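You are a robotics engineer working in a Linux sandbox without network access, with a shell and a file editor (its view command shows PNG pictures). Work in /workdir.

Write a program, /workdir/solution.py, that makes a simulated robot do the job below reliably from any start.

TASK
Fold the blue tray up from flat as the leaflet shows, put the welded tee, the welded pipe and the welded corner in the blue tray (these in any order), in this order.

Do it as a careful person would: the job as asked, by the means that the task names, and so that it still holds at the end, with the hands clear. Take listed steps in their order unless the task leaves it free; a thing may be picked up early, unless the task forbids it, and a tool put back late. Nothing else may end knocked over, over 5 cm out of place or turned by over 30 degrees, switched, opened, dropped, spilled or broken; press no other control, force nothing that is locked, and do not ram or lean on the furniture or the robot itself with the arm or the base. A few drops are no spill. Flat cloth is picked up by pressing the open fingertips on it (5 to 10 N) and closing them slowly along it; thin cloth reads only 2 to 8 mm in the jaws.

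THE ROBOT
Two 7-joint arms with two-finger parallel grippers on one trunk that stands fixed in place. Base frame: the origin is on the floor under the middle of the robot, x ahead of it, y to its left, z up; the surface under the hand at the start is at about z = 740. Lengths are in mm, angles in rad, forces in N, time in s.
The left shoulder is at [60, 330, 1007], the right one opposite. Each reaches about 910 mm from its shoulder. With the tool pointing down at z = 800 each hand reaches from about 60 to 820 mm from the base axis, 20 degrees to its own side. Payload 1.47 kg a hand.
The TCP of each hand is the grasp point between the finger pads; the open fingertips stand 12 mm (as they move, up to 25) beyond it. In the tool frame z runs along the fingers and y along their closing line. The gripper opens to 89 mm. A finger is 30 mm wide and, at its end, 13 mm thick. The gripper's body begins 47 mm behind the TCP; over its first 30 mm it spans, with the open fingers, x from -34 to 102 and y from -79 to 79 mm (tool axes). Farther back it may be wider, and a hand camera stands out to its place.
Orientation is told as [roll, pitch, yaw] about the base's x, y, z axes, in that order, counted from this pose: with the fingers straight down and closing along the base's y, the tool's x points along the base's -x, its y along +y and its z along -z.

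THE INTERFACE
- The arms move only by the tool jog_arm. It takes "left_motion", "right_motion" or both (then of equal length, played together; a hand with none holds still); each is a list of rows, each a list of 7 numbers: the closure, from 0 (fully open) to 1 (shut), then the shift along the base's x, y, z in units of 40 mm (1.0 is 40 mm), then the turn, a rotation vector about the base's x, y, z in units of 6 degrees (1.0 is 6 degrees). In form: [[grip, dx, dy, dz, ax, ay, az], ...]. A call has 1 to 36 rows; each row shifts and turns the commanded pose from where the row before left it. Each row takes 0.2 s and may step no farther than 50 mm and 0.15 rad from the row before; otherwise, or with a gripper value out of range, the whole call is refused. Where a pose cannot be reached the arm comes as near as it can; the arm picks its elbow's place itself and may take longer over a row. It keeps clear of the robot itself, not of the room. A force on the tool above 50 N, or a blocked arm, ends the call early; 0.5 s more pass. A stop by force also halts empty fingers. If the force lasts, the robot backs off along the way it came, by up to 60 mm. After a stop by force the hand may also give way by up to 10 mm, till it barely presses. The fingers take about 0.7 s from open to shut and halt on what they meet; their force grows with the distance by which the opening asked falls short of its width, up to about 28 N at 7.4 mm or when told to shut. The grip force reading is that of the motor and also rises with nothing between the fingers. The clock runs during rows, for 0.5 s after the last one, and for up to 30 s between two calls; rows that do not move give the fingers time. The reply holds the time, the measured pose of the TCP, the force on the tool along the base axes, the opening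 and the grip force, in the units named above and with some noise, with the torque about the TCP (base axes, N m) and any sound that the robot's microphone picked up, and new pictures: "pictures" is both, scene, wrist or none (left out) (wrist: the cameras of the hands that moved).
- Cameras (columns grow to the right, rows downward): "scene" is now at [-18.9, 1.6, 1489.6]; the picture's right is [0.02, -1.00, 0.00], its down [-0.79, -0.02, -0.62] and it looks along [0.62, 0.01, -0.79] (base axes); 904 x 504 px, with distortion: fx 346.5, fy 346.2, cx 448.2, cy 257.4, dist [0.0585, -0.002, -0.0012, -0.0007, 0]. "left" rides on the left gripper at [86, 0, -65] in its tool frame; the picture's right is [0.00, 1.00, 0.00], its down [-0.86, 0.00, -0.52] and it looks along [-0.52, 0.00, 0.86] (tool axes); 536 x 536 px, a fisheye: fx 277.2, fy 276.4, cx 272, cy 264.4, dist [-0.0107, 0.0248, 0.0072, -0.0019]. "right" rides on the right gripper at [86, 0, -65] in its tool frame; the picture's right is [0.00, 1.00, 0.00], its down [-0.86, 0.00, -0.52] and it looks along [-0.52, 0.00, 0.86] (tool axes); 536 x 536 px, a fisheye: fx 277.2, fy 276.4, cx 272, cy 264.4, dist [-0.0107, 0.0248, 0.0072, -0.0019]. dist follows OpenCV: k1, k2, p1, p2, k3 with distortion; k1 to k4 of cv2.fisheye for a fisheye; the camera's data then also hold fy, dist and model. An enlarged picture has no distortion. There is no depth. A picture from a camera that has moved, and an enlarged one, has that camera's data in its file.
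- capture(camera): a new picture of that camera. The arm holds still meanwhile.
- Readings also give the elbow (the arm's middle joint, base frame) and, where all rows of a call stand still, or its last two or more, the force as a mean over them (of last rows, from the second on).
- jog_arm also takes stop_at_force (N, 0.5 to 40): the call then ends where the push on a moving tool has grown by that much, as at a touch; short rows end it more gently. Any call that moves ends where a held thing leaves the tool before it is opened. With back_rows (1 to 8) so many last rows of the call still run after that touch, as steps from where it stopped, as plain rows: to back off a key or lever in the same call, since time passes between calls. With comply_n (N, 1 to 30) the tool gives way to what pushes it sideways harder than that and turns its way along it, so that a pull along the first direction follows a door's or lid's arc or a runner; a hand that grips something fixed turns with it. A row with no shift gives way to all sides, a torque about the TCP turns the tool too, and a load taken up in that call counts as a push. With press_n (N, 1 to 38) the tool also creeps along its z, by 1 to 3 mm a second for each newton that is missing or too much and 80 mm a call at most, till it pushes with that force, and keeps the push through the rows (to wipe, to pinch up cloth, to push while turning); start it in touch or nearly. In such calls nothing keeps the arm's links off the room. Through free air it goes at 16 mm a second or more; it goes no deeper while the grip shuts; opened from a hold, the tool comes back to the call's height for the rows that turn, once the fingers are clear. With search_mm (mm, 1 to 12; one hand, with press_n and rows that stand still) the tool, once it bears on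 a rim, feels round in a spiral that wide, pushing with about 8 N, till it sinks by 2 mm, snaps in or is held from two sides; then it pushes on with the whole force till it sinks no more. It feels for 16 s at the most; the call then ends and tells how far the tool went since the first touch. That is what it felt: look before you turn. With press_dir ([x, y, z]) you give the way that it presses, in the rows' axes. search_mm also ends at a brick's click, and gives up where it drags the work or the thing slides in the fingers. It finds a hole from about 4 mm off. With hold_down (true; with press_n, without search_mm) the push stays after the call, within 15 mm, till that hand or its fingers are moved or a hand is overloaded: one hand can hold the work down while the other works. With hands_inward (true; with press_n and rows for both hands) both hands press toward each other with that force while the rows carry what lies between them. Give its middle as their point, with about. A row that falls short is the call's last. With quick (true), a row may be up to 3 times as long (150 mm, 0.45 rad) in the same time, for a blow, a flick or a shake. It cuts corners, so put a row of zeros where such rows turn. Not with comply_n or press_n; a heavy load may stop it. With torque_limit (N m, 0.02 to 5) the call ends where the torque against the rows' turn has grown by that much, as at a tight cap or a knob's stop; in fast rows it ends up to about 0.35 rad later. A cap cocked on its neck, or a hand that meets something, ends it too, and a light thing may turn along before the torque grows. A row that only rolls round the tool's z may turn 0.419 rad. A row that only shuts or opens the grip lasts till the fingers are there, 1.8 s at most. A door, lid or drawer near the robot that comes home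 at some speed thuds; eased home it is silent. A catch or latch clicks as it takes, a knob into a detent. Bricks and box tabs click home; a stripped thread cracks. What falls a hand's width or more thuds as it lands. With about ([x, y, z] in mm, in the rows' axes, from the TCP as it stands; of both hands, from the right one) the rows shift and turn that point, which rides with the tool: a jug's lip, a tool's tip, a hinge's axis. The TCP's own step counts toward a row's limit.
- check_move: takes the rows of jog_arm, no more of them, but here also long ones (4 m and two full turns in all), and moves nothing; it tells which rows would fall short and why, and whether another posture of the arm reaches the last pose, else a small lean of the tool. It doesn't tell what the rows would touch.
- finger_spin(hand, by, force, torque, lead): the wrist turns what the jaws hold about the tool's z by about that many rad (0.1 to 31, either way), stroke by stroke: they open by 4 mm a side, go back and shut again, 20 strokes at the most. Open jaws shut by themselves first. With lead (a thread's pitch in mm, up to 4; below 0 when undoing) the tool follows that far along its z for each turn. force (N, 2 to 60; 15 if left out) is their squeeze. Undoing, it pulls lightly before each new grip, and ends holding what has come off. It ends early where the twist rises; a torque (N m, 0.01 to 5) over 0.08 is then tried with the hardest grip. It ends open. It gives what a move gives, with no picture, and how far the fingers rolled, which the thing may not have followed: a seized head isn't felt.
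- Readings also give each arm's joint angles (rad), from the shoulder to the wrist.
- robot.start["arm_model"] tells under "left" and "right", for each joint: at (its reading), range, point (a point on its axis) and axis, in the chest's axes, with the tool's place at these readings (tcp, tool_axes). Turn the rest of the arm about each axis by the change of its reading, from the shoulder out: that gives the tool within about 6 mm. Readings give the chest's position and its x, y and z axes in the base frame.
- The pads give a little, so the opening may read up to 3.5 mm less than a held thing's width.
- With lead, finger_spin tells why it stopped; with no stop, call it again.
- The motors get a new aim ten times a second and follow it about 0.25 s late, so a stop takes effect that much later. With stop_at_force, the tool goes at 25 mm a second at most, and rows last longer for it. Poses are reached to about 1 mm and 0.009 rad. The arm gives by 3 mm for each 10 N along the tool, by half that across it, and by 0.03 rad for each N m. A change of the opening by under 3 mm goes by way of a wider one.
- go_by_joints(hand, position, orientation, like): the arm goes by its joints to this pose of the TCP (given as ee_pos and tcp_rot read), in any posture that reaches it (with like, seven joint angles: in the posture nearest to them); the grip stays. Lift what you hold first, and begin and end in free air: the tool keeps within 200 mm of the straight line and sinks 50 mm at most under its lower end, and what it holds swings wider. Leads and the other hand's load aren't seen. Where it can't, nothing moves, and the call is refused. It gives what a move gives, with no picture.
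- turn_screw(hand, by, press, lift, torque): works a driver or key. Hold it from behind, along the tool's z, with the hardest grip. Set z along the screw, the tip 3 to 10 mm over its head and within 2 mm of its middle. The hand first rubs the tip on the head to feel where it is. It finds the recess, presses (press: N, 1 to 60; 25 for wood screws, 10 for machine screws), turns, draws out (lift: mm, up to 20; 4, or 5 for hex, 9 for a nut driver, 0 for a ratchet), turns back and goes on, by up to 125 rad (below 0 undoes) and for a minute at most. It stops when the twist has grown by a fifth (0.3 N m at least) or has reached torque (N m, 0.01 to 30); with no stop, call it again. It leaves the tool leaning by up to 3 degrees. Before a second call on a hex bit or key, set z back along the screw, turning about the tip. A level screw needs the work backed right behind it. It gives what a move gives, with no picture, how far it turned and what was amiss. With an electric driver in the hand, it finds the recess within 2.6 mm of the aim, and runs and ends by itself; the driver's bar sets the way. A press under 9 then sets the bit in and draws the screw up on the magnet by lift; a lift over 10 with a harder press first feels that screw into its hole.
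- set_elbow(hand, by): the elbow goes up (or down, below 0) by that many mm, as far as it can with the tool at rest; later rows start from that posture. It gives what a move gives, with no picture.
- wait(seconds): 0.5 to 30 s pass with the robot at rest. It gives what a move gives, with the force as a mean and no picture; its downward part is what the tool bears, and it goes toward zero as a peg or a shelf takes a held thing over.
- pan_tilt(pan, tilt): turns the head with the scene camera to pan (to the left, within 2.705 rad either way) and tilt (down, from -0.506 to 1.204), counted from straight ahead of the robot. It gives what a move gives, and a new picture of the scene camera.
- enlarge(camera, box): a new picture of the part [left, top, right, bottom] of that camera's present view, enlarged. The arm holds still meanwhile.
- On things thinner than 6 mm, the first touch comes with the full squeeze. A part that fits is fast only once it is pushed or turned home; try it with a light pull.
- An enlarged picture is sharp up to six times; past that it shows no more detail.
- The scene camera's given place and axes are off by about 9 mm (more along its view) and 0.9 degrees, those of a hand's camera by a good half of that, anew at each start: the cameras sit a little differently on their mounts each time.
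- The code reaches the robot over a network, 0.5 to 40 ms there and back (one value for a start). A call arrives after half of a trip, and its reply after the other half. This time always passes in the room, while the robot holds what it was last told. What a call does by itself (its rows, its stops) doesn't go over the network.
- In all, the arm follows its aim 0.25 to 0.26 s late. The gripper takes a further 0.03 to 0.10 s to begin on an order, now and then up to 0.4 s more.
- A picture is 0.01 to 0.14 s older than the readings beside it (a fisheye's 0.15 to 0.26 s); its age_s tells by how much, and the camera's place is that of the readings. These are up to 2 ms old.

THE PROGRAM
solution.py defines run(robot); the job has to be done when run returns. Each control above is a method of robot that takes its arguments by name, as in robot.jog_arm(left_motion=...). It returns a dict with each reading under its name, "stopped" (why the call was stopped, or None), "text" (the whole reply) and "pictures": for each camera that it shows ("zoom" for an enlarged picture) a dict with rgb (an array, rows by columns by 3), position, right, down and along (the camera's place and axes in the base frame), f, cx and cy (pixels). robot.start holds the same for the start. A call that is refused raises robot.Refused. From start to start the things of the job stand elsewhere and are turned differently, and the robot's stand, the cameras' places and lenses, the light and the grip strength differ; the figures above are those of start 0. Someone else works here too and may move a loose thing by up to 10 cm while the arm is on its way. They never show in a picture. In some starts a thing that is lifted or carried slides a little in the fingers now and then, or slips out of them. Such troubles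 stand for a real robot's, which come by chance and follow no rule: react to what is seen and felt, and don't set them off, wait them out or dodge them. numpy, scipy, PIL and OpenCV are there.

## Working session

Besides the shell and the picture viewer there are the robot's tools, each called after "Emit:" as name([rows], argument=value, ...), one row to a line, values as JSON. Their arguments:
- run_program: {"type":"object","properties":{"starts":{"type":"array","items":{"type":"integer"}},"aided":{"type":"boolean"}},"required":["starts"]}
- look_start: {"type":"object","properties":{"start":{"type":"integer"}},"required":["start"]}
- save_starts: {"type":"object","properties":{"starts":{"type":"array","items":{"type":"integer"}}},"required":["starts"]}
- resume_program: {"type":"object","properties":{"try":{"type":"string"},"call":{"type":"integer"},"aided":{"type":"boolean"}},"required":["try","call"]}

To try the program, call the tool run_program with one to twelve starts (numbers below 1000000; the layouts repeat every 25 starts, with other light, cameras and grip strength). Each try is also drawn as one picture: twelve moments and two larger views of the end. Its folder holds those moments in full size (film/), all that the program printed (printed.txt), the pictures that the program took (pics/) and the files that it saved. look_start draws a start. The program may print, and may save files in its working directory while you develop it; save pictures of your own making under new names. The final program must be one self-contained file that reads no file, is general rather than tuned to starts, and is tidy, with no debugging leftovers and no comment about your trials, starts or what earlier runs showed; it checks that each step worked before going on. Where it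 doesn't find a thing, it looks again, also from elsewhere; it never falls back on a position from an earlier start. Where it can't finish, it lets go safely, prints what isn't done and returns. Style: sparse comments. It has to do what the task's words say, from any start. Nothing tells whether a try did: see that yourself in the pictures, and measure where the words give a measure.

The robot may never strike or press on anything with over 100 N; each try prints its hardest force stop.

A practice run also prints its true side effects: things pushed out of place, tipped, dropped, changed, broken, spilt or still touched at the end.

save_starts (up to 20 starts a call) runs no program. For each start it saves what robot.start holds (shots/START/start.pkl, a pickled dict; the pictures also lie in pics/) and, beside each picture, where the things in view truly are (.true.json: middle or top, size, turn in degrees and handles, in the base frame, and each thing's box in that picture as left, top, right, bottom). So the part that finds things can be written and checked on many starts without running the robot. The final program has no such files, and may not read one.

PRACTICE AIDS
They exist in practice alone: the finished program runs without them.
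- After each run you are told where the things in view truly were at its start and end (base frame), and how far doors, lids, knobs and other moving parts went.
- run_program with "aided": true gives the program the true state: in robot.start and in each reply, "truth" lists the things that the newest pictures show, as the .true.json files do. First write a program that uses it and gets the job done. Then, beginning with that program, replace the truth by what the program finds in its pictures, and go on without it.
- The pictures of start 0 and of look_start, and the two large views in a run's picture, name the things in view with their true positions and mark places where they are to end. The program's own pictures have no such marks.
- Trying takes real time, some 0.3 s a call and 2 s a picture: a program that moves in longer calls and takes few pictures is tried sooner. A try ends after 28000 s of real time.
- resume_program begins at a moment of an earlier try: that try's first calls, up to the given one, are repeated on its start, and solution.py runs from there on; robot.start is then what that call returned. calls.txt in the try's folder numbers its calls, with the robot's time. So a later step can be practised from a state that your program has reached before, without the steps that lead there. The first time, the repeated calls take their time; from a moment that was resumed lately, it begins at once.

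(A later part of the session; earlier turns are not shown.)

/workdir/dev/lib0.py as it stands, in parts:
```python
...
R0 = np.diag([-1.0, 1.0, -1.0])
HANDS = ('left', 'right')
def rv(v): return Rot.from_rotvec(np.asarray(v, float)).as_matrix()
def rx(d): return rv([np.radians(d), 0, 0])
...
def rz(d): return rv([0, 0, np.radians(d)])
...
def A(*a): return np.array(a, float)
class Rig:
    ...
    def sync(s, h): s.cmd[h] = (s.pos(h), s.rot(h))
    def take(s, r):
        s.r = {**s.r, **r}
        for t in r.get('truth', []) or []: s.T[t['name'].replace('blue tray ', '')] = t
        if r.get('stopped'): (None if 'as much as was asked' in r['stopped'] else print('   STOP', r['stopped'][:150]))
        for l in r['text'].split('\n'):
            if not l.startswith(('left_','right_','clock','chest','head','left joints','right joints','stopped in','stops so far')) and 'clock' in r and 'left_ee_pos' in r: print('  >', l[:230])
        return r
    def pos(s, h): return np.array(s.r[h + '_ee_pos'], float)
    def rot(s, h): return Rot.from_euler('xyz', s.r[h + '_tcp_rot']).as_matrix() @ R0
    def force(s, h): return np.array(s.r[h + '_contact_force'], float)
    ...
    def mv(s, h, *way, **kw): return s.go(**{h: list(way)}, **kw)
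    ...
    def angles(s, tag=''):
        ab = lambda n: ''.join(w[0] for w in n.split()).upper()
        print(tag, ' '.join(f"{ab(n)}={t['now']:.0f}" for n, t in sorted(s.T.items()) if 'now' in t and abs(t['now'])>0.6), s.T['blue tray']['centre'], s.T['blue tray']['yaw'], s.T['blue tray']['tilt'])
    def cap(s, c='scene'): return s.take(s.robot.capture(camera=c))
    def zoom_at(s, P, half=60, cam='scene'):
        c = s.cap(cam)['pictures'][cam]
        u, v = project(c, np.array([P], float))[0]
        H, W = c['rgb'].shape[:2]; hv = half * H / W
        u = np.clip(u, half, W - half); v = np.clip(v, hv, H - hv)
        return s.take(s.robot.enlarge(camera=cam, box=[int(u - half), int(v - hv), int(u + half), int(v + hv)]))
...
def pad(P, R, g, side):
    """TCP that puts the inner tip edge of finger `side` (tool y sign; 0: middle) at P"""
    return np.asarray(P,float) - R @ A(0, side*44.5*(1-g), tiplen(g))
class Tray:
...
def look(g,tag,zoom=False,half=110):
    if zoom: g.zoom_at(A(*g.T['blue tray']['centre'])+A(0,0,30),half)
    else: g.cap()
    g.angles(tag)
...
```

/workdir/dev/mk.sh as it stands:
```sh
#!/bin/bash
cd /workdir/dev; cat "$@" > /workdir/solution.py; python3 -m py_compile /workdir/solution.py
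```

```bash
cd /workdir; head -20 runs/024_start7/printed.txt | cut -c1-200
```

```text
pressed l p [564.6  70.2 755.1] rpy [ 0.  -0.2 -2.1] F [-1.6  0.4  4.5] w 89.1 t 4.4
dragged l p [504.6  30.7 754.5] rpy [ 0.1 -0.4 -0.2] F [ 3.4  1.5 10.2] w 89.6 t 7.5
drag  [518.0, 47.0, 741.0] -91.0 0
land l 142.8 0.1 F -2.7 4.6 | r 141.1 0.3 F 2.3 7.8
132 -0.7 | l 133.2 0.2 F -1.0 1.0 | r 131.8 -0.3 F 3.5 5.4 |  [518.0, 47.0, 741.0] -91.0 0
 130 -1 12 | l 130.6 0.8 F 13.3 0.1 | r 128.2 -0.3 F 13.7 3.0 |  [519.0, 48.0, 742.0] -91.0 0
 130 7 13 | l 129.4 7.9 F 12.5 -0.2 | r 129.0 6.2 F 13.5 -0.1 |  [518.0, 47.0, 749.0] -91.0 0
7 129 7 24 | l 128.0 6.7 F 22.5 0.7 | r 129.2 9.3 F 23.4 0.5 | BW=6 FW=8 [517.0, 50.0, 742.0] -91.0 0
14 128 14 24 | l 127.9 14.7 F 22.6 0.7 | r 126.7 14.2 F 23.9 1.6 | BW=14 FW=13 [519.0, 50.0, 741.0] -91.0 0
22 125 22 23 | l 124.5 24.4 F 23.4 3.6 | r 124.0 24.2 F 23.4 4.3 | BW=23 FW=23 [518.0, 50.0, 741.0] -91.0 0
31 121 30 17 | l 121.3 31.4 F 18.3 5.9 | r 121.2 30.4 F 22.3 6.6 | BW=30 FW=29 [518.0, 50.0, 741.0] -91.0 0
rel BW=11 FW=11 [521.0, 46.0, 741.0] -91.0 0
22 | l 119.0 15.6 F 17.0 3.4 | r 133.5 -0.2 F 12.8 4.5 | BW=23 FW=10 [516.0, 48.0, 741.0] -91.0 0
44 | l 108.7 33.0 F 10.5 3.5 | r 133.2 -0.2 F 12.4 3.8 | BW=42 FW=10 [516.0, 48.0, 741.0] -91.0 0
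68 | l 88.1 44.6 F 5.3 1.0 | r 129.2 0.0 F 5.5 1.9 | BW=70 FW=11 [520.0, 47.0, 741.0] -91.0 0
90 | l 66.6 47.6 F 4.1 1.1 | r 128.1 0.0 F 5.8 1.7 | BW=91 FW=11 [521.0, 47.0, 742.0] -91.0 1
105 | l 54.7 47.7 F 5.2 0.7 | r 128.1 0.0 F 4.8 1.4 | BW=105 FW=12 [521.0, 46.0, 743.0] -91.0 1
120 | l 43.3 43.1 F 3.8 1.4 | r 128.0 0.0 F 4.0 0.9 | BW=121 FW=12 [521.0, 47.0, 743.0] -91.0 1
135 | l 35.3 36.4 F 3.6 1.2 | r 127.9 0.0 F 4.5 1.0 | BW=133 FW=11 [521.0, 47.0, 741.0] -91.0 0
150 | l 30.8 32.5 F 3.3 9.3 | r 128.1 0.0 F 4.0 0.1 | BW=140 FW=11 LBE=-6 RBE=-6 [521.0, 47.0, 741.0] -91.0 0
```

```bash
cd /workdir; ls runs/024_start7; cat > dev/kin.py <<'EOF'
import numpy as np, pickle, sys
from scipy.spatial.transform import Rotation as Rot
np.set_printoptions(precision=3,suppress=True,linewidth=200)
def fk(m,q,cp,ca):
    ca=np.array(ca,float).T
    P=np.array(m['point'],float); Ax=np.array(m['axis'],float); R=np.eye(3); t=np.zeros(3); ps=[];ax=[]
    for i in range(7):
        p=R@P[i]+t; a=R@Ax[i]; a/=np.linalg.norm(a); ps.append(p); ax.append(a)
        Q=Rot.from_rotvec(a*(q[i]-m['at'][i])).as_matrix(); R=Q@R; t=Q@(t-p)+p
    tcp=R@np.array(m['tcp'])+t; ps=np.array(ps)@ca.T+cp; ax=np.array(ax)@ca.T; tcp=ca@tcp+cp
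    J=np.vstack([np.cross(ax,tcp-ps).T/1000,ax.T])
    return tcp,ca@R@np.array(m['tool_axes']).T,J,ps
if __name__=='__main__':
    X=[];Y=[];D=[]
    for f in sys.argv[1:]:
        L,am,cp,ca=pickle.load(open(f,'rb'))
        for e in L:
            tcp,R,J,ps=fk(am[e['h']],e['q'],np.array(cp),ca)
            d=e['pos']-e['cmd'][0]; w=np.r_[e['F'],e['T']]
            a=Rot.from_matrix(e['rot']@e['cmd'][1].T).as_rotvec()
            if np.linalg.norm(e['F'])>4 and e['t']>9 and np.linalg.norm(d)<1.3*np.linalg.norm(e['F']):
                tau=J.T@w; z=e['rot'][:,2]
                cols=[np.r_[J[:3,i]*tau[i]*1000,J[3:,i]*tau[i]*100] for i in range(7)]
                cols+=[np.r_[z*(z@e['F']),0,0,0],np.r_[e['F']-z*(z@e['F']),0,0,0],np.r_[0,0,0,e['T']*100]]
                X.append(np.array(cols).T); Y.append(np.r_[d,a*100]); D.append((e['h'],e['F'],e['T'],tcp-e['pos']))
    from scipy.optimize import nnls
    k,_=nnls(np.vstack(X),np.hstack(Y)); print(k*1000)
    for x,y,d in list(zip(X,Y,D))[::3]: print(d[0][0],d[1].round(1),d[2].round(2),'d',y.round(1),'res',(y-x@k).round(1),'fk',d[3].round(1))
EOF
python3 dev/kin.py runs/024_start7/log.pkl
```

```text
calls.txt
film
film.png
log.pkl
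pics
printed.txt
solution.py
[  0.499   0.74    1.658   2.084   5.544   1.772   0.    190.808  29.214  16.899]
r [-1.9 -2.5  7.3] [-0.06  0.16  0.04] d [ 1.   0.2  2.4  0.2  0.7 -0.4] res [ 0.4 -0.3 -0.1  0.1  0.6 -0.4] fk [-0.3 -0.5 -0.4]
r [-3.5  0.9  5.4] [ 0.01  0.15 -0.01] d [ 0.4  0.6  0.5  0.2  0.7 -0.4] res [ 1.3 -1.8 -1.7 -0.2  0.5 -0.5] fk [-0.5 -0.5 -0.1]
l [12.5 -0.8 -0.2] [-0.01 -0.34  0.05] d [ 8.6  2.5  6.2 -0.2 -2.2  0.1] res [ 1.6  0.9  0.5 -0.1  0.2 -0.1] fk [-0.8 -0.4 -0.6]
r [-23.4   0.3   0.5] [ 0.02  0.58 -0.04] d [-14.4   1.8  -7.1  -0.9   3.7   1. ] res [ 0.6  0.5 -0.6 -0.1  0.1  0. ] fk [-0.1  0.6  0.4]
l [23.4  1.8  3.6] [ 0.04 -0.51 -0.02] d [15.8  4.3 12.2 -0.5 -4.3  0.7] res [ 0.7 -0.9 -0.9 -0.6  0.4  0.3] fk [ 0.1  0.4 -0.4]
r [-22.3  -2.1   6.6] [-0.05  0.44 -0.04] d [-10.8   2.4  -3.4  -0.7   2.8   0.8] res [ 1.3  0.6 -0.1 -0.1 -0.1  0. ] fk [-0.3  0.4  0.6]
l [5.3 0.5 1. ] [-0.02  0.    0.02] d [ 2.9  0.7  4.2 -0.2 -0.7 -0.2] res [-0.5 -0.6  1.4 -0.2  0.1 -0.3] fk [0.2 0.3 0.1]
l [3.8 0.4 1.4] [ 0.03 -0.07 -0.02] d [ 3.2  0.6  2.3 -0.5 -0.7  0.2] res [ 0.2 -0.2 -0.1 -0.5  0.1  0.2] fk [ 0.1  0.5 -0.1]
l [4.9 0.5 8.4] [ 0.02 -0.22 -0.03] d [ 4.9 -0.   9.  -0.3 -1.7 -0.1] res [-0.8  0.2  1.2 -0.   0.3 -0.1] fk [-0.4 -0.6 -0.8]
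r [-6.7  0.6  2.1] [-0.01  0.05 -0.01] d [-1.1  1.2 -1.1 -0.4  0.4  0.3] res [ 2.4 -0.4 -0.5 -0.4 -0.3  0. ] fk [-1.   0.   0.1]
```

```bash
cd /workdir; cat > dev/pair.py <<'EOF'
STILL=[(None,)]
OTHER={'left':'right','right':'left'}
sn=lambda a: np.sin(np.radians(a)); cs=lambda a: np.cos(np.radians(a))
UP=A(0,0,1)
JC=A(.5,.74,1.66,2.08,5.5,1.77,0)*1e-6
def give(g,h,F):
    m=g.robot.start['arm_model'][h]; q=g.r[h+'_joint angles']; R=np.eye(3); t=np.zeros(3); js=[]
    for p,a,a0,a1 in zip(m['point'],m['axis'],m['at'],q):
        p=R@p+t; a=R@a; js.append((p,a)); Q=rv(a*(a1-a0)); R=Q@R; t=Q@(t-p)+p
    z=R@np.array(m['tool_axes'][2]); tip=R@m['tcp']+t+24*z
    J=np.array([np.cross(a,tip-p) for p,a in js]).T
    return (J@np.diag(JC)@J.T+.16*np.outer(z,z)+.04*np.eye(3))@F
class Pair:
    """both hands facing each other across the tray; ax=0: across the short axis, 1: along the long one"""
    def __init__(s,g,t,ax):
        s.g=g; s.t=t; s.ax=ax; s.z0={h:0. for h in HANDS}; s.sg={'right':-1,'left':1}
        s.u={h:t.R[:,ax]*s.sg[h] for h in HANDS}
        s.B={h:t.R@rz(0 if ax==0 else 90*s.sg[h])@R0 for h in HANDS}
        s.b={h:A(0,0) for h in HANDS}
    def R(s,h,lean): return rv(np.cross(UP,s.u[h])*np.radians(lean))@s.B[h]
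    def off(s,h): return A(-15*np.sign(s.B[h][:,0]@s.u[h]),0,24.5)
    def pose(s,h,x,z,lean=1,S=0,V=0):
        R=s.R(h,lean)
        return s.t.c+s.u[h]*x+UP*(z+s.z0[h])-R@s.off(h)-give(s.g,h,s.u[h]*S+UP*V),R,1
    def go(s,*way,**kw): return s.g.go(**{h:[s.pose(h,*w) for w in way] for h in HANDS},**kw)
    def at(s,h):
        d=s.g.pos(h)+s.g.rot(h)@s.off(h)-s.t.c
        return d@s.u[h],d[2]-s.z0[h]
    def F(s,h): f=s.g.force(h); return f@s.u[h],f[2]
    def txt(s): return ' | '.join('%s %.0f %.1f F %.1f %.1f'%(h[0],*s.at(h),*s.F(h)) for h in HANDS)
    def log(s,tag,pic=0):
        if pic: s.g.zoom_at(s.t(0,0,40),120)
        else: s.g.cap('right'); s.g.cap('left')
        s.g.angles(f"{tag} {s.txt()} |")
    def land(s,x):
        s.go((x,8)); z={h:-.5 for h in HANDS}
        for i in range(6):
            s.g.go(**{h:[s.pose(h,x,z[h],1,0,3)]*4 for h in HANDS},step=5)
            up=[h for h in HANDS if s.F(h)[1]<2]
            if not up: break
            for h in up: z[h]-=2.5
        for h in HANDS: s.z0[h]+=s.at(h)[1]
    def track(s,x,z,S,V=0,tag=None):
        g=s.g
        g.go(**{h:[s.pose(h,x+s.b[h][0],z+s.b[h][1],1,S,V)]*3 for h in HANDS},step=4)
        a={h:s.at(h) for h in HANDS}; Sm=np.mean([s.F(h)[0] for h in HANDS]); mid=(a['left'][0]-a['right'][0])/2
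        for h in HANDS:
            s.b[h][0]+= np.clip(((Sm-S)*.6-mid*s.sg[h])*.7,-3,3)
            if z>0: s.b[h][1]+=np.clip((z-a[h][1])*.7,-2,2)
        if tag is not None: s.log(tag)
def resync(g,*hs):
    g.go(**{h:STILL*2 for h in hs})
    for h in hs: g.sync(h)
def drag(g,h,to,yaw=0,n=10):
    t=Tray(g); R=t.R@R0
    g.mv(h,(pad(t(0,0,80),R,0,0),R,0),(pad(t(0,0,8),R,0,0),))
    g.mv(h,(pad(t(0,0,1),R,0,0),),*STILL*3,step=4)
    for i in range(3):
        p=g.cmd[h][0]
        r=g.mv(h,*STILL*3,(A(*to,p[2]),rz(yaw)@R0),*STILL*2,step=10,turn=.05,press_n=n,press_dir=[0,0,-1])
        if not r['stopped']: break
    g.sync(h); g.mv(h,(g.cmd[h][0]+A(0,0,90),)); resync(g,h); look(g,'drag')
def lift_pair(p,hinge,S0,steps,verbose=False):
    g=p.g; e=hinge+63
    g.go(left=[p.pose('left',e+12,110)]); g.go(right=[p.pose('right',e+12,110)]); p.go((e+12,30)); resync(g,*HANDS); p.land(e+12)
    p.go((e+2,0,1,0,1.5),step=4)
    p.track(e,0,S0,1.5,0 if verbose else None); p.track(e,7,S0,0,1 if verbose else None)
    for th,S,V in steps:
        p.track(hinge+63*cs(th),63*sn(th)-th/15,S,V,tag=th if verbose or th==steps[-1][0] else None)
    x,z=hinge+63*cs(th),63*sn(th)
    p.go((x-1,z-4),(e+8,z-6),(e+10,2),step=6); look(g,'rel')
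def over(p,w,top,fence,verbose=False):
    g=p.g; h=OTHER[w]
    def edge(th,S,drop): return p.pose(w,66.5+63*cs(th)+1.5*sn(th)-.65*S,63*sn(th)-drop,1,S,2)
    def tip(th,rho,S,lean,V=0): return p.pose(w,68+rho*cs(th)-.65*S,1.5+rho*sn(th),lean,S,V)
    g.mv(h,p.pose(h,*fence),step=10)
    g.mv(w,edge(11,0,10),step=6)
    g.mv(w,*[edge(*a) for a in ((14,9,11),(22,13,12),(32,11,13),(44,8,14),(56,6,15),(68,5,16),(80,4,16),(90,4,16))],step=4)
    g.mv(w,*[tip(th,47,4*sn(th),(th-90)*.3,-5*cs(th)) for th in np.linspace(97,top,6)],*STILL*2,step=4,turn=.06); p.log('top')
    g.take(g.robot.wait(seconds=10))
    g.mv(w,*[tip(th,50,0,10) for th in (120,105,90)],p.pose(w,100,45,10),step=8)
def long_walls(g):
    t=Tray(g); p=Pair(g,t,0)
    lift_pair(p,66.5,12,((7,24,0),(14,24,1),(22,23,4),(31,18,5)))
    t.c[:2]=Tray(g).c[:2]
    over(p,'left',140,(128,1,1))
    g.cap('left'); t.c[:2]=Tray(g).c[:2]
    g.mv('left',p.pose('left',90,6,8))
    over(p,'right',140,(69,.5,8))
    g.mv('left',p.pose('left',95,10,4))
    p.go((100,120,1)); look(g,'long')
def hold(g,h,t,y,n=20):
    R=t.R@R0
    g.mv(h,(pad(t(0,y,110),R,.2,0),R,.2),(pad(t(0,y,12),R,.2,0),)); resync(g,h)
    g.mv(h,(pad(t(0,y,3),R,.2,0),),(pad(t(0,y,3),R,.2,0)-give(g,h,UP*n),),*STILL*3,step=4); print('hold',g.force(h))
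def ears(g,w,top=138):
    h=OTHER[w]; e=1 if w=='left' else -1
    g.cap(); t=Tray(g); R=t.R@rx(-12*e)@R0
    g.go(**{w:[(pad(t(0,e*170,120),R,1,0),R,1)]}); hold(g,h,t,-e*85); resync(g,w)
    for s in (-1,1):
        def P(a,z=22,gap=0):
            n=15*abs(cs(a))+8*abs(sn(a))+1.5+gap
            return (pad(t(s*(66.5-45*sn(a)+n*cs(a)),e*(105+45*cs(a)+n*sn(a)),z),R,1,0),)
        g.mv(w,P(0,100,24),P(0,22,24))
        g.mv(w,*[P(a) for a in range(0,91,15)],*STILL*2,step=8); g.cap(w); g.angles(f'90 {g.force(w)}')
        g.mv(w,*[P(a) for a in np.linspace(102,top,4)],*STILL*2,step=8); g.cap(w); g.angles(f'top {g.force(w)}')
        g.take(g.robot.wait(seconds=10))
        g.mv(w,*[P(a) for a in (120,100,80,60)],P(55,22,5),step=10); g.mv(w,P(55,100,5))
    g.mv(h,(pad(t(0,-e*85,4),t.R@R0,.2,0),),step=5); g.mv(h,(pad(t(0,-e*85,120),t.R@R0,.2,0),)); look(g,'ears',1)
LOG=[]
_go2=Rig.go
def _go3(s,**kw):
    r=_go2(s,**kw)
    if not r['stopped'] and 'press_n' not in kw:
        for h in HANDS:
            if kw.get(h): LOG.append(dict(h=h,cmd=s.cmd[h],pos=s.pos(h),rot=s.rot(h),F=s.force(h),T=np.array(s.r[h+'_torque']),q=np.array(s.r[h+'_joint angles']),t=s.r['clock']))
        pickle.dump((LOG,s.robot.start['arm_model'],s.r['chest position'],s.r['chest axes']),open('log.pkl','wb'))
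    return r
Rig.go=_go3
EOF
cat > dev/e13.py <<'EOF'
def run(robot):
    g = Rig(robot); g.cap('left')
    drag(g,'left',(490,50))
    long_walls(g)
    g.mv('right',(A(420,-150,900),)); ears(g,'left'); ears(g,'right')
EOF
python3 -c "
import pickle,numpy as np
s=pickle.load(open('shots/7/start.pkl','rb'));print(s['arm_model']['left']['tool_axes'])"
dev/mk.sh lib0.py clear.py pair.py e13.py
```

```text
[[-1.0, -0.0004, 0.0], [-0.0004, 1.0, 0.0001], [0.0, 0.0001, -1.0]]
```

Emit:
run_program(starts=[7], aided=true)

```text
start 7: the program ran to its end; ended at 192 s after 98 calls; force stops 0; side effects: none; picture: runs/025_start7/film.png
truly, at the start (base frame, mm): blue tray middle [565.0, 71.0, 741.0], turned -92.0 degrees; welded tee middle [566.0, 444.0, 758.0], turned -146.0 degrees; blue tray inside top [569.0, 71.0, 743.0], turned -92.0 degrees; welded pipe middle [515.0, -297.0, 760.0], turned 98.0 degrees; welded corner middle [431.0, -246.0, 758.0], turned -140.0 degrees; blue tray right front ear middle [463.0, -60.0, 741.0], turned to 0.0 degrees (shut 90.0, open 0.0); blue tray right inner wall middle [556.0, -138.0, 741.0], turned to 0.0 degrees (shut 90.0, open 0.0); blue tray right wall top middle [558.0, -103.0, 741.0], turned to 0.0 degrees (shut 90.0, open 0.0); blue tray left front ear middle [474.0, 210.0, 741.0], turned to 0.0 degrees (shut 90.0, open 0.0); blue tray right outer wall middle [559.0, -69.0, 741.0], turned to 0.0 degrees (shut 90.0, open 0.0); blue tray front wall middle [467.0, 75.0, 741.0], turned to 0.0 degrees (shut 90.0, open 0.0); blue tray left outer wall middle [570.0, 211.0, 741.0], turned to 0.0 degrees (shut 90.0, open 0.0); blue tray left wall top middle [572.0, 246.0, 741.0], turned to 0.0 degrees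 (shut 90.0, open 0.0); blue tray left inner wall middle [573.0, 280.0, 741.0], turned to 0.0 degrees (shut 90.0, open 0.0); blue tray right back ear middle [656.0, -67.0, 741.0], turned to 0.0 degrees (shut 90.0, open 0.0); blue tray left back ear middle [667.0, 202.0, 741.0], turned to 0.0 degrees (shut 90.0, open 0.0)
truly, at the end (base frame, mm): blue tray middle [515.0, 58.0, 741.0], turned -92.0 degrees; welded tee middle [566.0, 444.0, 758.0], turned -146.0 degrees; blue tray inside top [519.0, 58.0, 743.0], turned -92.0 degrees; welded pipe middle [515.0, -297.0, 760.0], turned 98.0 degrees; welded corner middle [431.0, -246.0, 758.0], turned -140.0 degrees; blue tray right back ear middle [559.0, -62.0, 777.0], turned to 64.1 degrees (shut 90.0, open 0.0); blue tray left back ear middle [566.0, 173.0, 777.0], turned to 65.7 degrees (shut 90.0, open 0.0); blue tray right outer wall middle [511.0, -82.0, 741.0], turned to -0.0 degrees (shut 90.0, open 0.0); blue tray right wall top middle [510.0, -117.0, 742.0], turned to 0.0 degrees (shut 90.0, open 0.0); blue tray right inner wall middle [508.0, -151.0, 742.0], turned to 0.0 degrees (shut 90.0, open 0.0); blue tray left outer wall middle [519.0, 198.0, 742.0], turned to 0.0 degrees (shut 90.0, open 0.0); blue tray left front ear middle [428.0, 195.0, 760.0], turned to -1.4 degrees (shut 90.0, open 0.0); blue tray back wall middle [589.0, 55.0, 772.0], turned to 76.0 degrees (shut 90.0, open 0.0); blue tray left wall top middle [520.0, 232.0, 742.0], turned to 0.0 degrees (shut 90.0, open 0.0); blue tray front wall middle [424.0, 60.0, 762.0], turned to 39.5 degrees (shut 90.0, open 0.0); blue tray right front ear middle [420.0, -74.0, 760.0], turned to -1.5 degrees (shut 90.0, open 0.0)
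truly, parts that move: blue tray right front ear turns from 90 (shut) to 0 (open) degrees: 0 at the start, -1.6 to 0 on the way, -1.5 at the end; blue tray right inner wall turns from 90 (shut) to 0 (open) degrees: 0 at the start, 0 to 0 on the way, 0 at the end; blue tray right wall top turns from 90 (shut) to 0 (open) degrees: 0 at the start, 0 to 0 on the way, 0 at the end; blue tray left front ear turns from 90 (shut) to 0 (open) degrees: 0 at the start, -1.5 to 0 on the way, -1.4 at the end; blue tray right outer wall turns from 90 (shut) to 0 (open) degrees: 0 at the start, 0 to 0.1 on the way, -0 at the end; blue tray front wall turns from 90 (shut) to 0 (open) degrees: 0 at the start, 0 to 77.7 on the way, 39.5 at the end; blue tray left outer wall turns from 90 (shut) to 0 (open) degrees: 0 at the start, 0 to 0.1 on the way, 0 at the end; blue tray left wall top turns from 90 (shut) to 0 (open) degrees: 0 at the start, -0.1 to 0 on the way, 0 at the end
drag  [506.0, 57.0, 741.0] -91.0 0
31 l 121 30.7 F 18.1 5.1 | r 122 30.3 F 20.9 6.0 | BW=29 FW=29 [505.0, 58.0, 741.0] -91.0 0
rel BW=11 FW=11 [505.0, 57.0, 741.0] -91.0 0
top l 32 32.9 F 5.7 4.5 | r 129 0.5 F 4.8 0.7 | BW=138 FW=10 LBE=-3 RBE=-3 [505.0, 58.0, 741.0] -91.0 0
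  > right hand out of reach, approached as far as the arm can: row 23 (row 23: the arm would meet the other arm; short by 3.0 mm and 0.0 rad)
  > right hand out of reach, approached as far as the arm can: row 1 (row 1: the arm would meet the other arm; short by 4.0 mm and 0.0 rad)
top l 75 3.0 F 6.6 3.5 | r 75 45.2 F 3.8 2.0 | BW=87 FW=77 LBE=-1 RBE=-1 [515.0, 59.0, 741.0] -91.0 0
long BW=82 FW=54 LBE=-1 RBE=-1 [513.0, 58.0, 741.0] -91.0 0
hold [ 3.6  0.  15.8]
90 [ 0.  -0.8 -1.1] BW=82 FW=40 LBE=-1 LFE=-2 RBE=-1 [513.0, 58.0, 741.0] -91.0 0
top [0.2 0.1 0.2] BW=82 FW=40 LBE=-1 LFE=-2 RBE=-1 [513.0, 58.0, 741.0] -91.0 0
90 [0.5 0.8 0.2] BW=89 FW=40 LBE=98 LFE=-2 RBE=-1 [513.0, 58.0, 741.0] -91.0 0
top [ 0.1  0.5 -0.5] BW=82 FW=40 LBE=138 LFE=-2 RBE=-1 [513.0, 58.0, 741.0] -91.0 0
   STOP stopped in row 4 (right hand): the held thing left the tool; the commanded pose is now the measured one
ears BW=74 FW=40 LBE=66 LFE=-2 RBE=-1 [513.0, 58.0, 741.0] -91.0 0
hold [ 6.3 -2.3 16.2]
90 [ 0.  -0.7  0.3] BW=74 FW=39 LBE=66 LFE=-1 RBE=-1 RFE=-2 [514.0, 58.0, 741.0] -91.0 0
top [-0.4 -0.4 -0.9] BW=74 FW=39 LBE=66 LFE=-1 RBE=-1 RFE=-2 [514.0, 58.0, 741.0] -91.0 0
90 [-0.4 -1.1 -0.2] BW=78 FW=39 LBE=65 LFE=-1 RBE=96 RFE=-2 [514.0, 58.0, 741.0] -91.0 0
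top [-1.3 -0.3  0.9] BW=77 FW=39 LBE=65 LFE=-1 RBE=135 RFE=-2 [514.0, 58.0, 741.0] -91.0 0
   STOP stopped in row 3 (left hand): the held thing left the tool; the commanded pose is now the measured one
ears BW=76 FW=40 LBE=66 LFE=-1 RBE=64 RFE=-2 [515.0, 58.0, 741.0] -92.0 0
```

```bash
cd /workdir; cat > dev/arms.py <<'EOF'
import sys,pickle,numpy as np
sys.path.insert(0,'dev')
from kin import fk
np.set_printoptions(precision=0,suppress=True,linewidth=200)
def seg(a,b,c,d):
    s=np.linspace(0,1,30)[:,None]; P=a+(b-a)*s; Q=c+(d-c)*s
    return np.linalg.norm(P[:,None]-Q[None],axis=2).min()
L,am,cp,ca=pickle.load(open(sys.argv[1],'rb')); cur={}
t0,t1=float(sys.argv[2]),float(sys.argv[3])
for e in L:
    tcp,R,J,ps=fk(am[e['h']],e['q'],np.array(cp),ca); cur[e['h']]=(np.vstack([ps[[1,3,4,6]],tcp]),e['q'])
    if len(cur)==2 and t0<e['t']<t1:
        l,r=cur['left'][0],cur['right'][0]
        d=[(seg(l[i],l[i+1],r[j],r[j+1]),i,j) for i in range(4) for j in range(4)]
        print('%.0f'%e['t'],e['h'][0],'%.0f %d %d'%min(d),'L',l[1],l[2],l[4],'R',r[1],r[2],r[4],np.round(e['q'],1).tolist())
EOF
python3 dev/arms.py runs/025_start7/log.pkl 42 75; echo;  python3 dev/arms.py runs/024_start7/log.pkl 80 100;  python3 dev/kin.py runs/024_start7/log.pkl runs/025_start7/log.pkl | head -1
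```

```text
55 l 210 1 2 L [ 286.  210. 1159.] [ 597.   79. 1062.] [625.  54. 807.] R [ 100. -156. 1245.] [ 297.   16. 1012.] [365.  59. 766.] [0.5, 0.9, -0.1, 1.2, 0.2, 1.2, -2.8]
56 l 195 1 2 L [ 283.  207. 1161.] [ 581.   80. 1023.] [616.  55. 768.] R [ 100. -156. 1245.] [ 297.   16. 1012.] [365.  59. 766.] [0.5, 0.9, -0.1, 1.3, 0.2, 1.1, -2.8]
57 l 191 1 2 L [ 273.  208. 1176.] [ 561.   81. 1021.] [599.  55. 767.] R [ 100. -156. 1245.] [ 297.   16. 1012.] [365.  59. 766.] [0.5, 0.8, -0.1, 1.5, 0.2, 1.0, -2.8]
58 r 192 1 2 L [ 273.  208. 1176.] [ 561.   81. 1021.] [599.  55. 767.] R [  97. -153. 1243.] [ 297.   17. 1010.] [365.  58. 764.] [1.5, 0.5, -0.6, 2.1, 0.5, 0.6, -2.6]
63 r 132 1 2 L [ 273.  208. 1176.] [ 561.   81. 1021.] [599.  55. 767.] R [ 115. -161. 1246.] [ 349.   19. 1056.] [418.  59. 811.] [1.4, 0.5, -0.7, 2.0, 0.4, 0.8, -2.6]
63 r 132 1 2 L [ 273.  208. 1176.] [ 561.   81. 1021.] [599.  55. 767.] R [ 115. -161. 1246.] [ 349.   19. 1056.] [418.  59. 811.] [1.4, 0.5, -0.7, 2.0, 0.4, 0.8, -2.6]

88 l 166 1 2 L [ 333.  212. 1012.] [ 655.   72. 1028.] [646.  44. 771.] R [ 101. -152. 1242.] [ 310.   10. 1011.] [379.  48. 765.] [0.4, 1.4, -0.1, 0.4, 0.2, 1.7, -2.8]
90 l 187 1 2 L [ 318.  208. 1092.] [ 633.   70. 1024.] [620.  44. 767.] R [ 101. -152. 1242.] [ 310.   10. 1011.] [379.  48. 765.] [0.5, 1.1, -0.1, 0.9, 0.2, 1.5, -2.8]
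90 r 186 1 2 L [ 318.  208. 1092.] [ 633.   70. 1024.] [620.  44. 767.] R [ 103. -151. 1241.] [ 313.   11. 1011.] [382.  48. 765.] [1.5, 0.5, -0.6, 2.1, 0.5, 0.6, -2.6]
92 r 169 1 2 L [ 318.  208. 1092.] [ 633.   70. 1024.] [620.  44. 767.] R [ 109. -153. 1241.] [ 329.   14. 1025.] [396.  51. 778.] [1.5, 0.5, -0.6, 2.1, 0.5, 0.7, -2.6]
95 r 158 1 2 L [ 318.  208. 1092.] [ 633.   70. 1024.] [620.  44. 767.] R [ 109. -160. 1247.] [ 336.   12. 1041.] [402.  50. 794.] [1.5, 0.5, -0.7, 2.1, 0.4, 0.7, -2.6]
97 r 144 1 2 L [ 318.  208. 1092.] [ 633.   70. 1024.] [620.  44. 767.] R [ 112. -159. 1245.] [ 352.   12. 1054.] [421.  49. 808.] [1.5, 0.5, -0.7, 2.0, 0.4, 0.8, -2.6]
99 r 131 1 2 L [ 318.  208. 1092.] [ 633.   70. 1024.] [620.  44. 767.] R [ 124. -153. 1238.] [ 375.   14. 1058.] [446.  48. 812.] [1.4, 0.5, -0.7, 1.9, 0.4, 0.8, -2.6]
[  0.409   0.789   1.607   1.823   2.889   1.609   0.    197.155  62.119  16.527]
```

View /workdir/runs/025_start7/film.png

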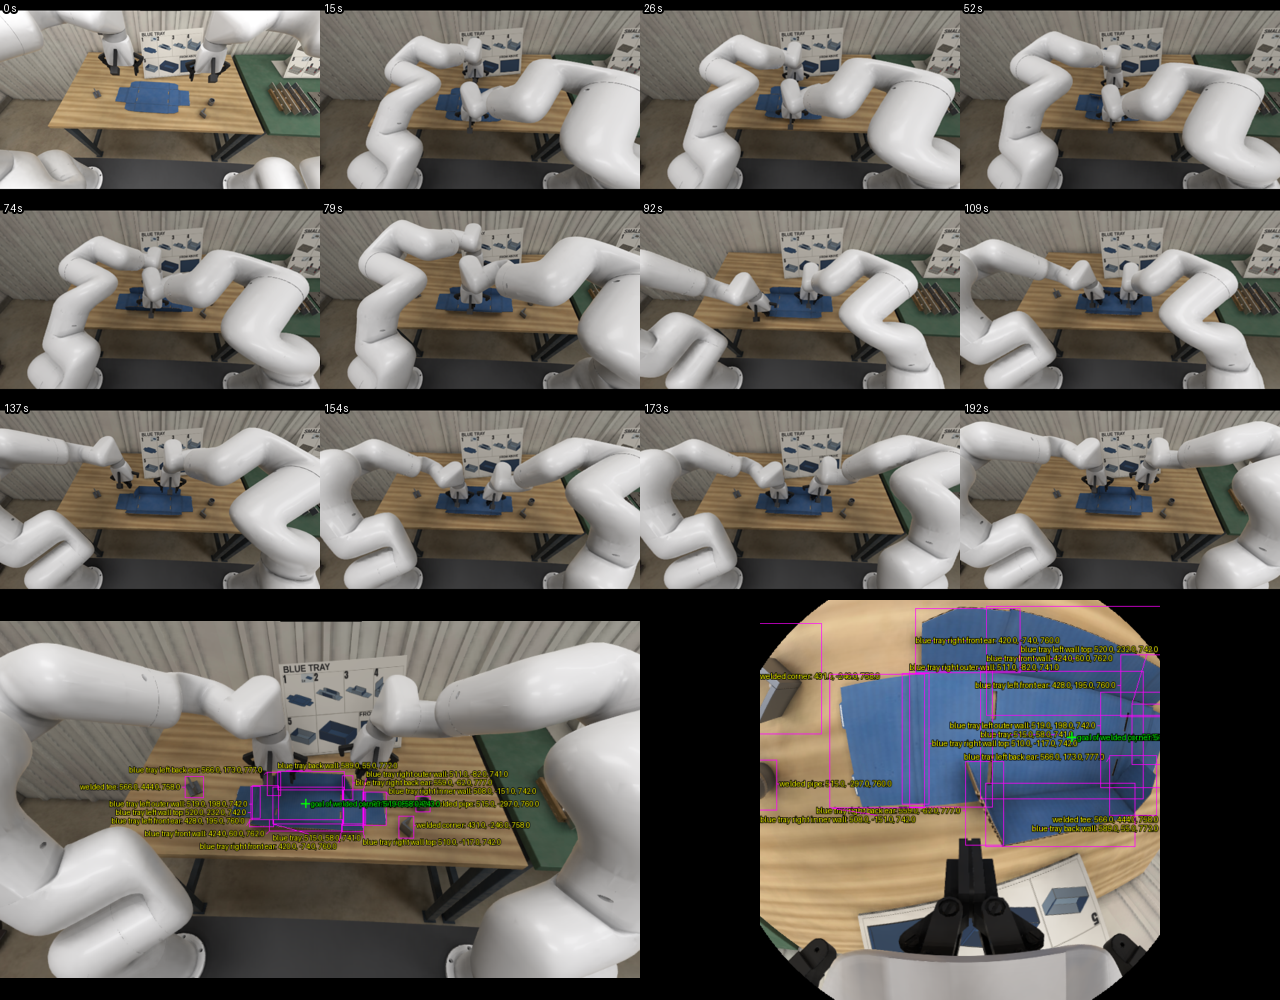

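```bash
cd /workdir; python3 - <<'EOF'
s=open('dev/pair.py').read()
s=s.replace("def R(s,h,lean): return rv(np.cross(UP,s.u[h])*np.radians(lean))@s.B[h]","def R(s,h,lean,side=0): return rv(-s.u[h]*np.radians(side))@rv(np.cross(UP,s.u[h])*np.radians(lean))@s.B[h]")
s=s.replace("def pose(s,h,x,z,lean=1,S=0,V=0):\n        R=s.R(h,lean)","def pose(s,h,x,z,lean=1,S=0,V=0,side=0):\n        R=s.R(h,lean,side)")
s=s.replace("63*sn(th)-drop,1,S,2)","63*sn(th)-drop,1,S,2,min(12,max(0,th-22)/3))").replace("lean,S,V)\n    g.mv(h,p.pose(h,*fence)","lean,S,V,12)\n    g.mv(h,p.pose(h,*fence)")
s=s.replace("p.pose(w,100,45,10),step=8","p.pose(w,100,45,10,0,0,12),step=8").replace("p.pose('left',90,6,8)","p.pose('left',90,8,8,0,0,12)").replace("(69,.5,8)","(69,2,8,0,0,12)").replace("p.pose('left',95,10,4)","p.pose('left',95,10,4,0,0,12)").replace("p.go((100,120,1))","p.go((100,120,1,0,0,12))")
s=s.replace("def ears(g,w,top=138)","def ears(g,w,top=160)").replace("g.mv(w,*[P(a) for a in range(0,91,15)],*STILL*2,step=8); g.cap(w); g.angles(f'90 {g.force(w)}')","g.mv(w,*[P(a) for a in range(0,91,15)],step=8)").replace("np.linspace(102,top,4)","np.linspace(102,top,6)").replace("(120,100,80,60)","(140,120,100,80,60)").replace("hold(g,h,t,-e*85)","hold(g,h,t,-e*90,16)").replace("-e*85","-e*90")
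s=s.replace("g.mv(h,(pad(t(0,-e*90,120),t.R@R0,.2,0),)); look","g.mv(h,(pad(t(0,-e*90,120),t.R@R0,.2,0),)); resync(g,h); look")
s=s.replace("LOG=[]","""def ends_up(g):
    g.cap(); t=Tray(g); p=Pair(g,t,1)
    lift_pair(p,176,9,((7,14,0),(14,14,1),(24,13,2),(35,12,3),(45,10,3)),True)
    t.c[:2]=Tray(g).c[:2]
    def tip(ga,drop,S,lean=1): return 108+120*cs(ga),120*sn(ga)-drop,lean,S
    p.go((238,2),step=5)
    for seg in (((15,20,4),(22,22,4)),((30,24,3),(40,26,3)),((50,28,2.5),(60,30,2,5)),((72,30,2,10),(84,28,2,15)),((95,26,2,20),(103,25,2,25))):
        p.go(*[tip(*a) for a in seg],tip(*seg[-1]),tip(*seg[-1]),step=6,turn=.06); p.log(seg[-1][0])
    p.log('up',1)
    p.go((150,100,20),(200,100,10),(205,150,1),step=15); look(g,'rest',1)
def roll(g):
    g.cap(); t=Tray(g); sg={'left':1,'right':-1}
    def pose(h,u,z,w,lam,F=(0,0)):
        e=sg[h]; R=t.R@rx(-e*lam)@R0; c=1-w/89
        return pad(t(0,e*(108+u),z),R,c,-e)-give(g,h,t.R@A(0,e*F[0],F[1])),R,c
    def E(ph,d=38):
        b=(ph+90)/2
        return -7*sn(b)-d*cs(ph)-1.5*sn(ph),65+7*cs(b)-d*sn(ph)+1.5*cs(ph)
    def both(*way,**kw): g.go(**{h:[pose(h,*w) for w in way]+STILL*2 for h in HANDS},**kw)
    def log(tag,pic=0):
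        g.cap('left'); g.cap('right')
        if pic: g.zoom_at(t(0,0,40),110)
        g.angles(f"{tag} {g.force('left')[1:]} {g.force('right')[1:]} w {g.r['left_gripper_width']} {g.r['right_gripper_width']}")
    both((100,150,62,0),(100,95,62,30)); resync(g,*HANDS)
    both((10,98,62,30),step=10); log('touch')
    both((-20,99,62,30,(2,1)),(*E(-30),62,30,(1,3)),step=5); log(-30,1)
    both((*E(-15),60,30,(0,4)),(*E(0),52,30,(0,4)),step=4); log(0)
    for ph,lam,V in ((20,24,4),(45,12,3),(60,6,2),(75,2,1)):
        u,z=E(ph); both((u,z,(1.5-u)/cs(lam),lam,(0,V)),step=3,turn=.04); log(ph,ph==45)
    both((-8.5,27,10,0),step=3); log(90)
    g.go(**{h:[(None,None,1)]+STILL*4 for h in HANDS}); log('shut',1)
    g.go(**{h:[(None,None,.6)]+STILL*3+[(g.cmd[h][0]+UP*100,)] for h in HANDS}); log('free',1)
LOG=[]""")
open('dev/pair.py','w').write(s)
EOF
cat > dev/e13.py <<'EOF'
def run(robot):
    g = Rig(robot); g.cap('left')
    drag(g,'left',(490,50))
    long_walls(g)
    g.mv('right',(A(420,-150,900),)); ears(g,'left'); ears(g,'right')
    ends_up(g); roll(g)
EOF
dev/mk.sh lib0.py clear.py pair.py e13.py
```

```text
(no output)
```

Emit:
run_program(starts=[7], aided=true)

```text
start 7: the program ran to its end; ended at 272 s after 189 calls; force stops 4, the hardest at 55 N; side effects: none; picture: runs/026_start7/film.png
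truly, at the start (base frame, mm): blue tray middle [565.0, 71.0, 741.0], turned -92.0 degrees; welded tee middle [566.0, 444.0, 758.0], turned -146.0 degrees; blue tray inside top [569.0, 71.0, 743.0], turned -92.0 degrees; welded pipe middle [515.0, -297.0, 760.0], turned 98.0 degrees; welded corner middle [431.0, -246.0, 758.0], turned -140.0 degrees; blue tray right front ear middle [463.0, -60.0, 741.0], turned to 0.0 degrees (shut 90.0, open 0.0); blue tray right inner wall middle [556.0, -138.0, 741.0], turned to 0.0 degrees (shut 90.0, open 0.0); blue tray right wall top middle [558.0, -103.0, 741.0], turned to 0.0 degrees (shut 90.0, open 0.0); blue tray left front ear middle [474.0, 210.0, 741.0], turned to 0.0 degrees (shut 90.0, open 0.0); blue tray right outer wall middle [559.0, -69.0, 741.0], turned to 0.0 degrees (shut 90.0, open 0.0); blue tray front wall middle [467.0, 75.0, 741.0], turned to 0.0 degrees (shut 90.0, open 0.0); blue tray left outer wall middle [570.0, 211.0, 741.0], turned to 0.0 degrees (shut 90.0, open 0.0); blue tray left wall top middle [572.0, 246.0, 741.0], turned to 0.0 degrees (shut 90.0, open 0.0); blue tray left inner wall middle [573.0, 280.0, 741.0], turned to 0.0 degrees (shut 90.0, open 0.0); blue tray right back ear middle [656.0, -67.0, 741.0], turned to 0.0 degrees (shut 90.0, open 0.0); blue tray left back ear middle [667.0, 202.0, 741.0], turned to 0.0 degrees (shut 90.0, open 0.0)
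truly, at the end (base frame, mm): blue tray middle [521.0, -15.0, 741.0], turned -89.0 degrees; welded tee middle [566.0, 444.0, 758.0], turned -146.0 degrees; blue tray inside top [525.0, -15.0, 743.0], turned -89.0 degrees; welded pipe middle [515.0, -297.0, 760.0], turned 98.0 degrees; welded corner middle [431.0, -246.0, 758.0], turned -140.0 degrees; blue tray left inner wall middle [519.0, 145.0, 827.0], turned to 15.5 degrees (shut 90.0, open 0.0); blue tray right inner wall middle [523.0, -145.0, 831.0], turned to 43.2 degrees (shut 90.0, open 0.0); blue tray left wall top middle [519.0, 133.0, 795.0], turned to 1.3 degrees (shut 90.0, open 0.0); blue tray left back ear middle [570.0, 90.0, 781.0], turned to 92.1 degrees (shut 90.0, open 0.0); blue tray left front ear middle [468.0, 88.0, 781.0], turned to 93.8 degrees (shut 90.0, open 0.0); blue tray left outer wall middle [519.0, 112.0, 767.0], turned to 54.0 degrees (shut 90.0, open 0.0); blue tray right wall top middle [523.0, -155.0, 800.0], turned to 8.7 degrees (shut 90.0, open 0.0); blue tray right back ear middle [573.0, -116.0, 781.0], turned to 94.5 degrees (shut 90.0, open 0.0); blue tray right front ear middle [471.0, -120.0, 781.0], turned to 90.7 degrees (shut 90.0, open 0.0); blue tray right outer wall middle [523.0, -139.0, 769.0], turned to 60.3 degrees (shut 90.0, open 0.0); blue tray back wall middle [600.0, -13.0, 771.0], turned to 66.6 degrees (shut 90.0, open 0.0)
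truly, parts that move: blue tray right front ear turns from 90 (shut) to 0 (open) degrees: 0 at the start, -4 to 152.6 on the way, 90.7 at the end; blue tray right inner wall turns from 90 (shut) to 0 (open) degrees: 0 at the start, 0 to 74.3 on the way, 43.2 at the end; blue tray right wall top turns from 90 (shut) to 0 (open) degrees: 0 at the start, -0.1 to 19.2 on the way, 8.7 at the end; blue tray left front ear turns from 90 (shut) to 0 (open) degrees: 0 at the start, -4 to 157.6 on the way, 93.8 at the end; blue tray right outer wall turns from 90 (shut) to 0 (open) degrees: 0 at the start, -0.1 to 107.8 on the way, 60.3 at the end; blue tray front wall turns from 90 (shut) to 0 (open) degrees: 0 at the start, 0 to 137.6 on the way, 70.1 at the end; blue tray left outer wall turns from 90 (shut) to 0 (open) degrees: 0 at the start, -0.1 to 98.3 on the way, 54 at the end; blue tray left wall top turns from 90 (shut) to 0 (open) degrees: 0 at the start, -10.6 to 17.2 on the way, 1.3 at the end
23 LOW=75 LWT=10 RBE=110 RFE=127 RIW=44 ROW=98 RWT=18 [513.0, 19.0, 741.0] -89.0 0
up l 80 93.0 F 0.7 0.7 | r 81 94.0 F 1.9 2.9 | BW=67 FW=75 LBE=92 LFE=93 LIW=23 LOW=75 LWT=10 RBE=110 RFE=127 RIW=44 ROW=98 RWT=18 [513.0, 19.0, 741.0] -89.0 0
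rest BW=67 FW=74 LBE=91 LFE=93 LIW=16 LOW=35 LWT=5 RBE=94 RFE=91 RIW=22 ROW=51 RWT=6 [513.0, 26.0, 741.0] -89.0 0
touch [ 0.5 -0.4] [0.  0.2] w 62.3 62.2 BW=67 FW=74 LBE=91 LFE=93 LIW=16 LOW=47 LWT=5 RBE=94 RFE=90 RIW=22 ROW=75 RWT=6 [512.0, 35.0, 741.0] -89.0 0
-30 [ 0.4 -0.8] [-0.3  1.2] w 62.3 62.5 BW=67 FW=74 LBE=91 LFE=93 LIW=15 LOW=71 LWT=5 RBE=102 RFE=108 RIW=39 ROW=95 RWT=16 [512.0, 23.0, 742.0] -89.0 0
0 [12.  26.4] [-9.5  8.9] w 53.1 53.5 BW=67 FW=72 LBE=91 LFE=93 LIW=14 LOW=71 RBE=112 RFE=128 RIW=58 ROW=98 RWT=19 [513.0, 13.0, 741.0] -89.0 0
20 [16.7 38.9] [-12.2  21.7] w 50.1 50.6 BW=67 FW=71 LBE=91 LFE=93 LIW=23 LOW=69 LWT=-1 RBE=113 RFE=126 RIW=74 ROW=99 RWT=11 [513.0, 13.0, 741.0] -89.0 0
   STOP stopped in row 7 (right hand): the force on the tool passed its limit at 50 N (the readings are from after the stop); the commanded pose is now the me
45 [0.8 3.4] [-3.9  9.2] w 38.5 35.4 BW=67 FW=70 LBE=91 LFE=93 LIW=22 LOW=73 LWT=6 RBE=114 RFE=121 RIW=74 ROW=98 RWT=12 [516.0, 17.0, 741.0] -89.0 0
   STOP stopped in row 9 (right hand): the force on the tool passed its limit at 55 N (the readings are from after the stop); the commanded pose is now the me
60 [2.1 5.8] [-3.7  8.6] w 29.5 27.2 BW=70 FW=70 LBE=91 LFE=93 LIW=12 LOW=85 LWT=-1 RBE=115 RFE=116 RIW=74 ROW=98 RWT=13 [518.0, 21.0, 741.0] -89.0 0
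   STOP stopped in row 10 (right hand): the force on the tool passed its limit at 53 N (the readings are from after the stop); the commanded pose is now the m
75 [2.  0.5] [-1.7  7.1] w 19.9 18.2 BW=70 FW=70 LBE=105 LFE=105 LIW=12 LOW=95 LWT=-1 RBE=130 RFE=130 RIW=70 ROW=101 RWT=16 [519.0, 22.0, 741.0] -88.0 0
   STOP stopped in row 13 (right hand): the force on the tool passed its limit at 52 N (the readings are from after the stop); the commanded pose is now the m
90 [2.9 4.4] [-2.7  7.1] w 11.5 6.1 BW=68 FW=70 LBE=111 LFE=111 LIW=10 LOW=97 LWT=-5 RBE=149 RFE=149 RIW=58 ROW=106 RWT=19 [520.0, 22.0, 741.0] -88.0 0
shut [1.7 2.7] [-1.1  7.3] w 10.9 0.0 BW=65 FW=70 LBE=113 LFE=112 LIW=14 LOW=98 LWT=-11 RBE=148 RFE=147 RIW=54 ROW=108 RWT=18 [521.0, 22.0, 741.0] -89.0 0
free [0.9 0.1] [-1.1 -0.4] w 35.3 36.3 BW=67 FW=70 LBE=92 LFE=94 LIW=16 LOW=54 LWT=1 RBE=94 RFE=91 RIW=43 ROW=60 RWT=9 [521.0, -15.0, 741.0] -89.0 0
```

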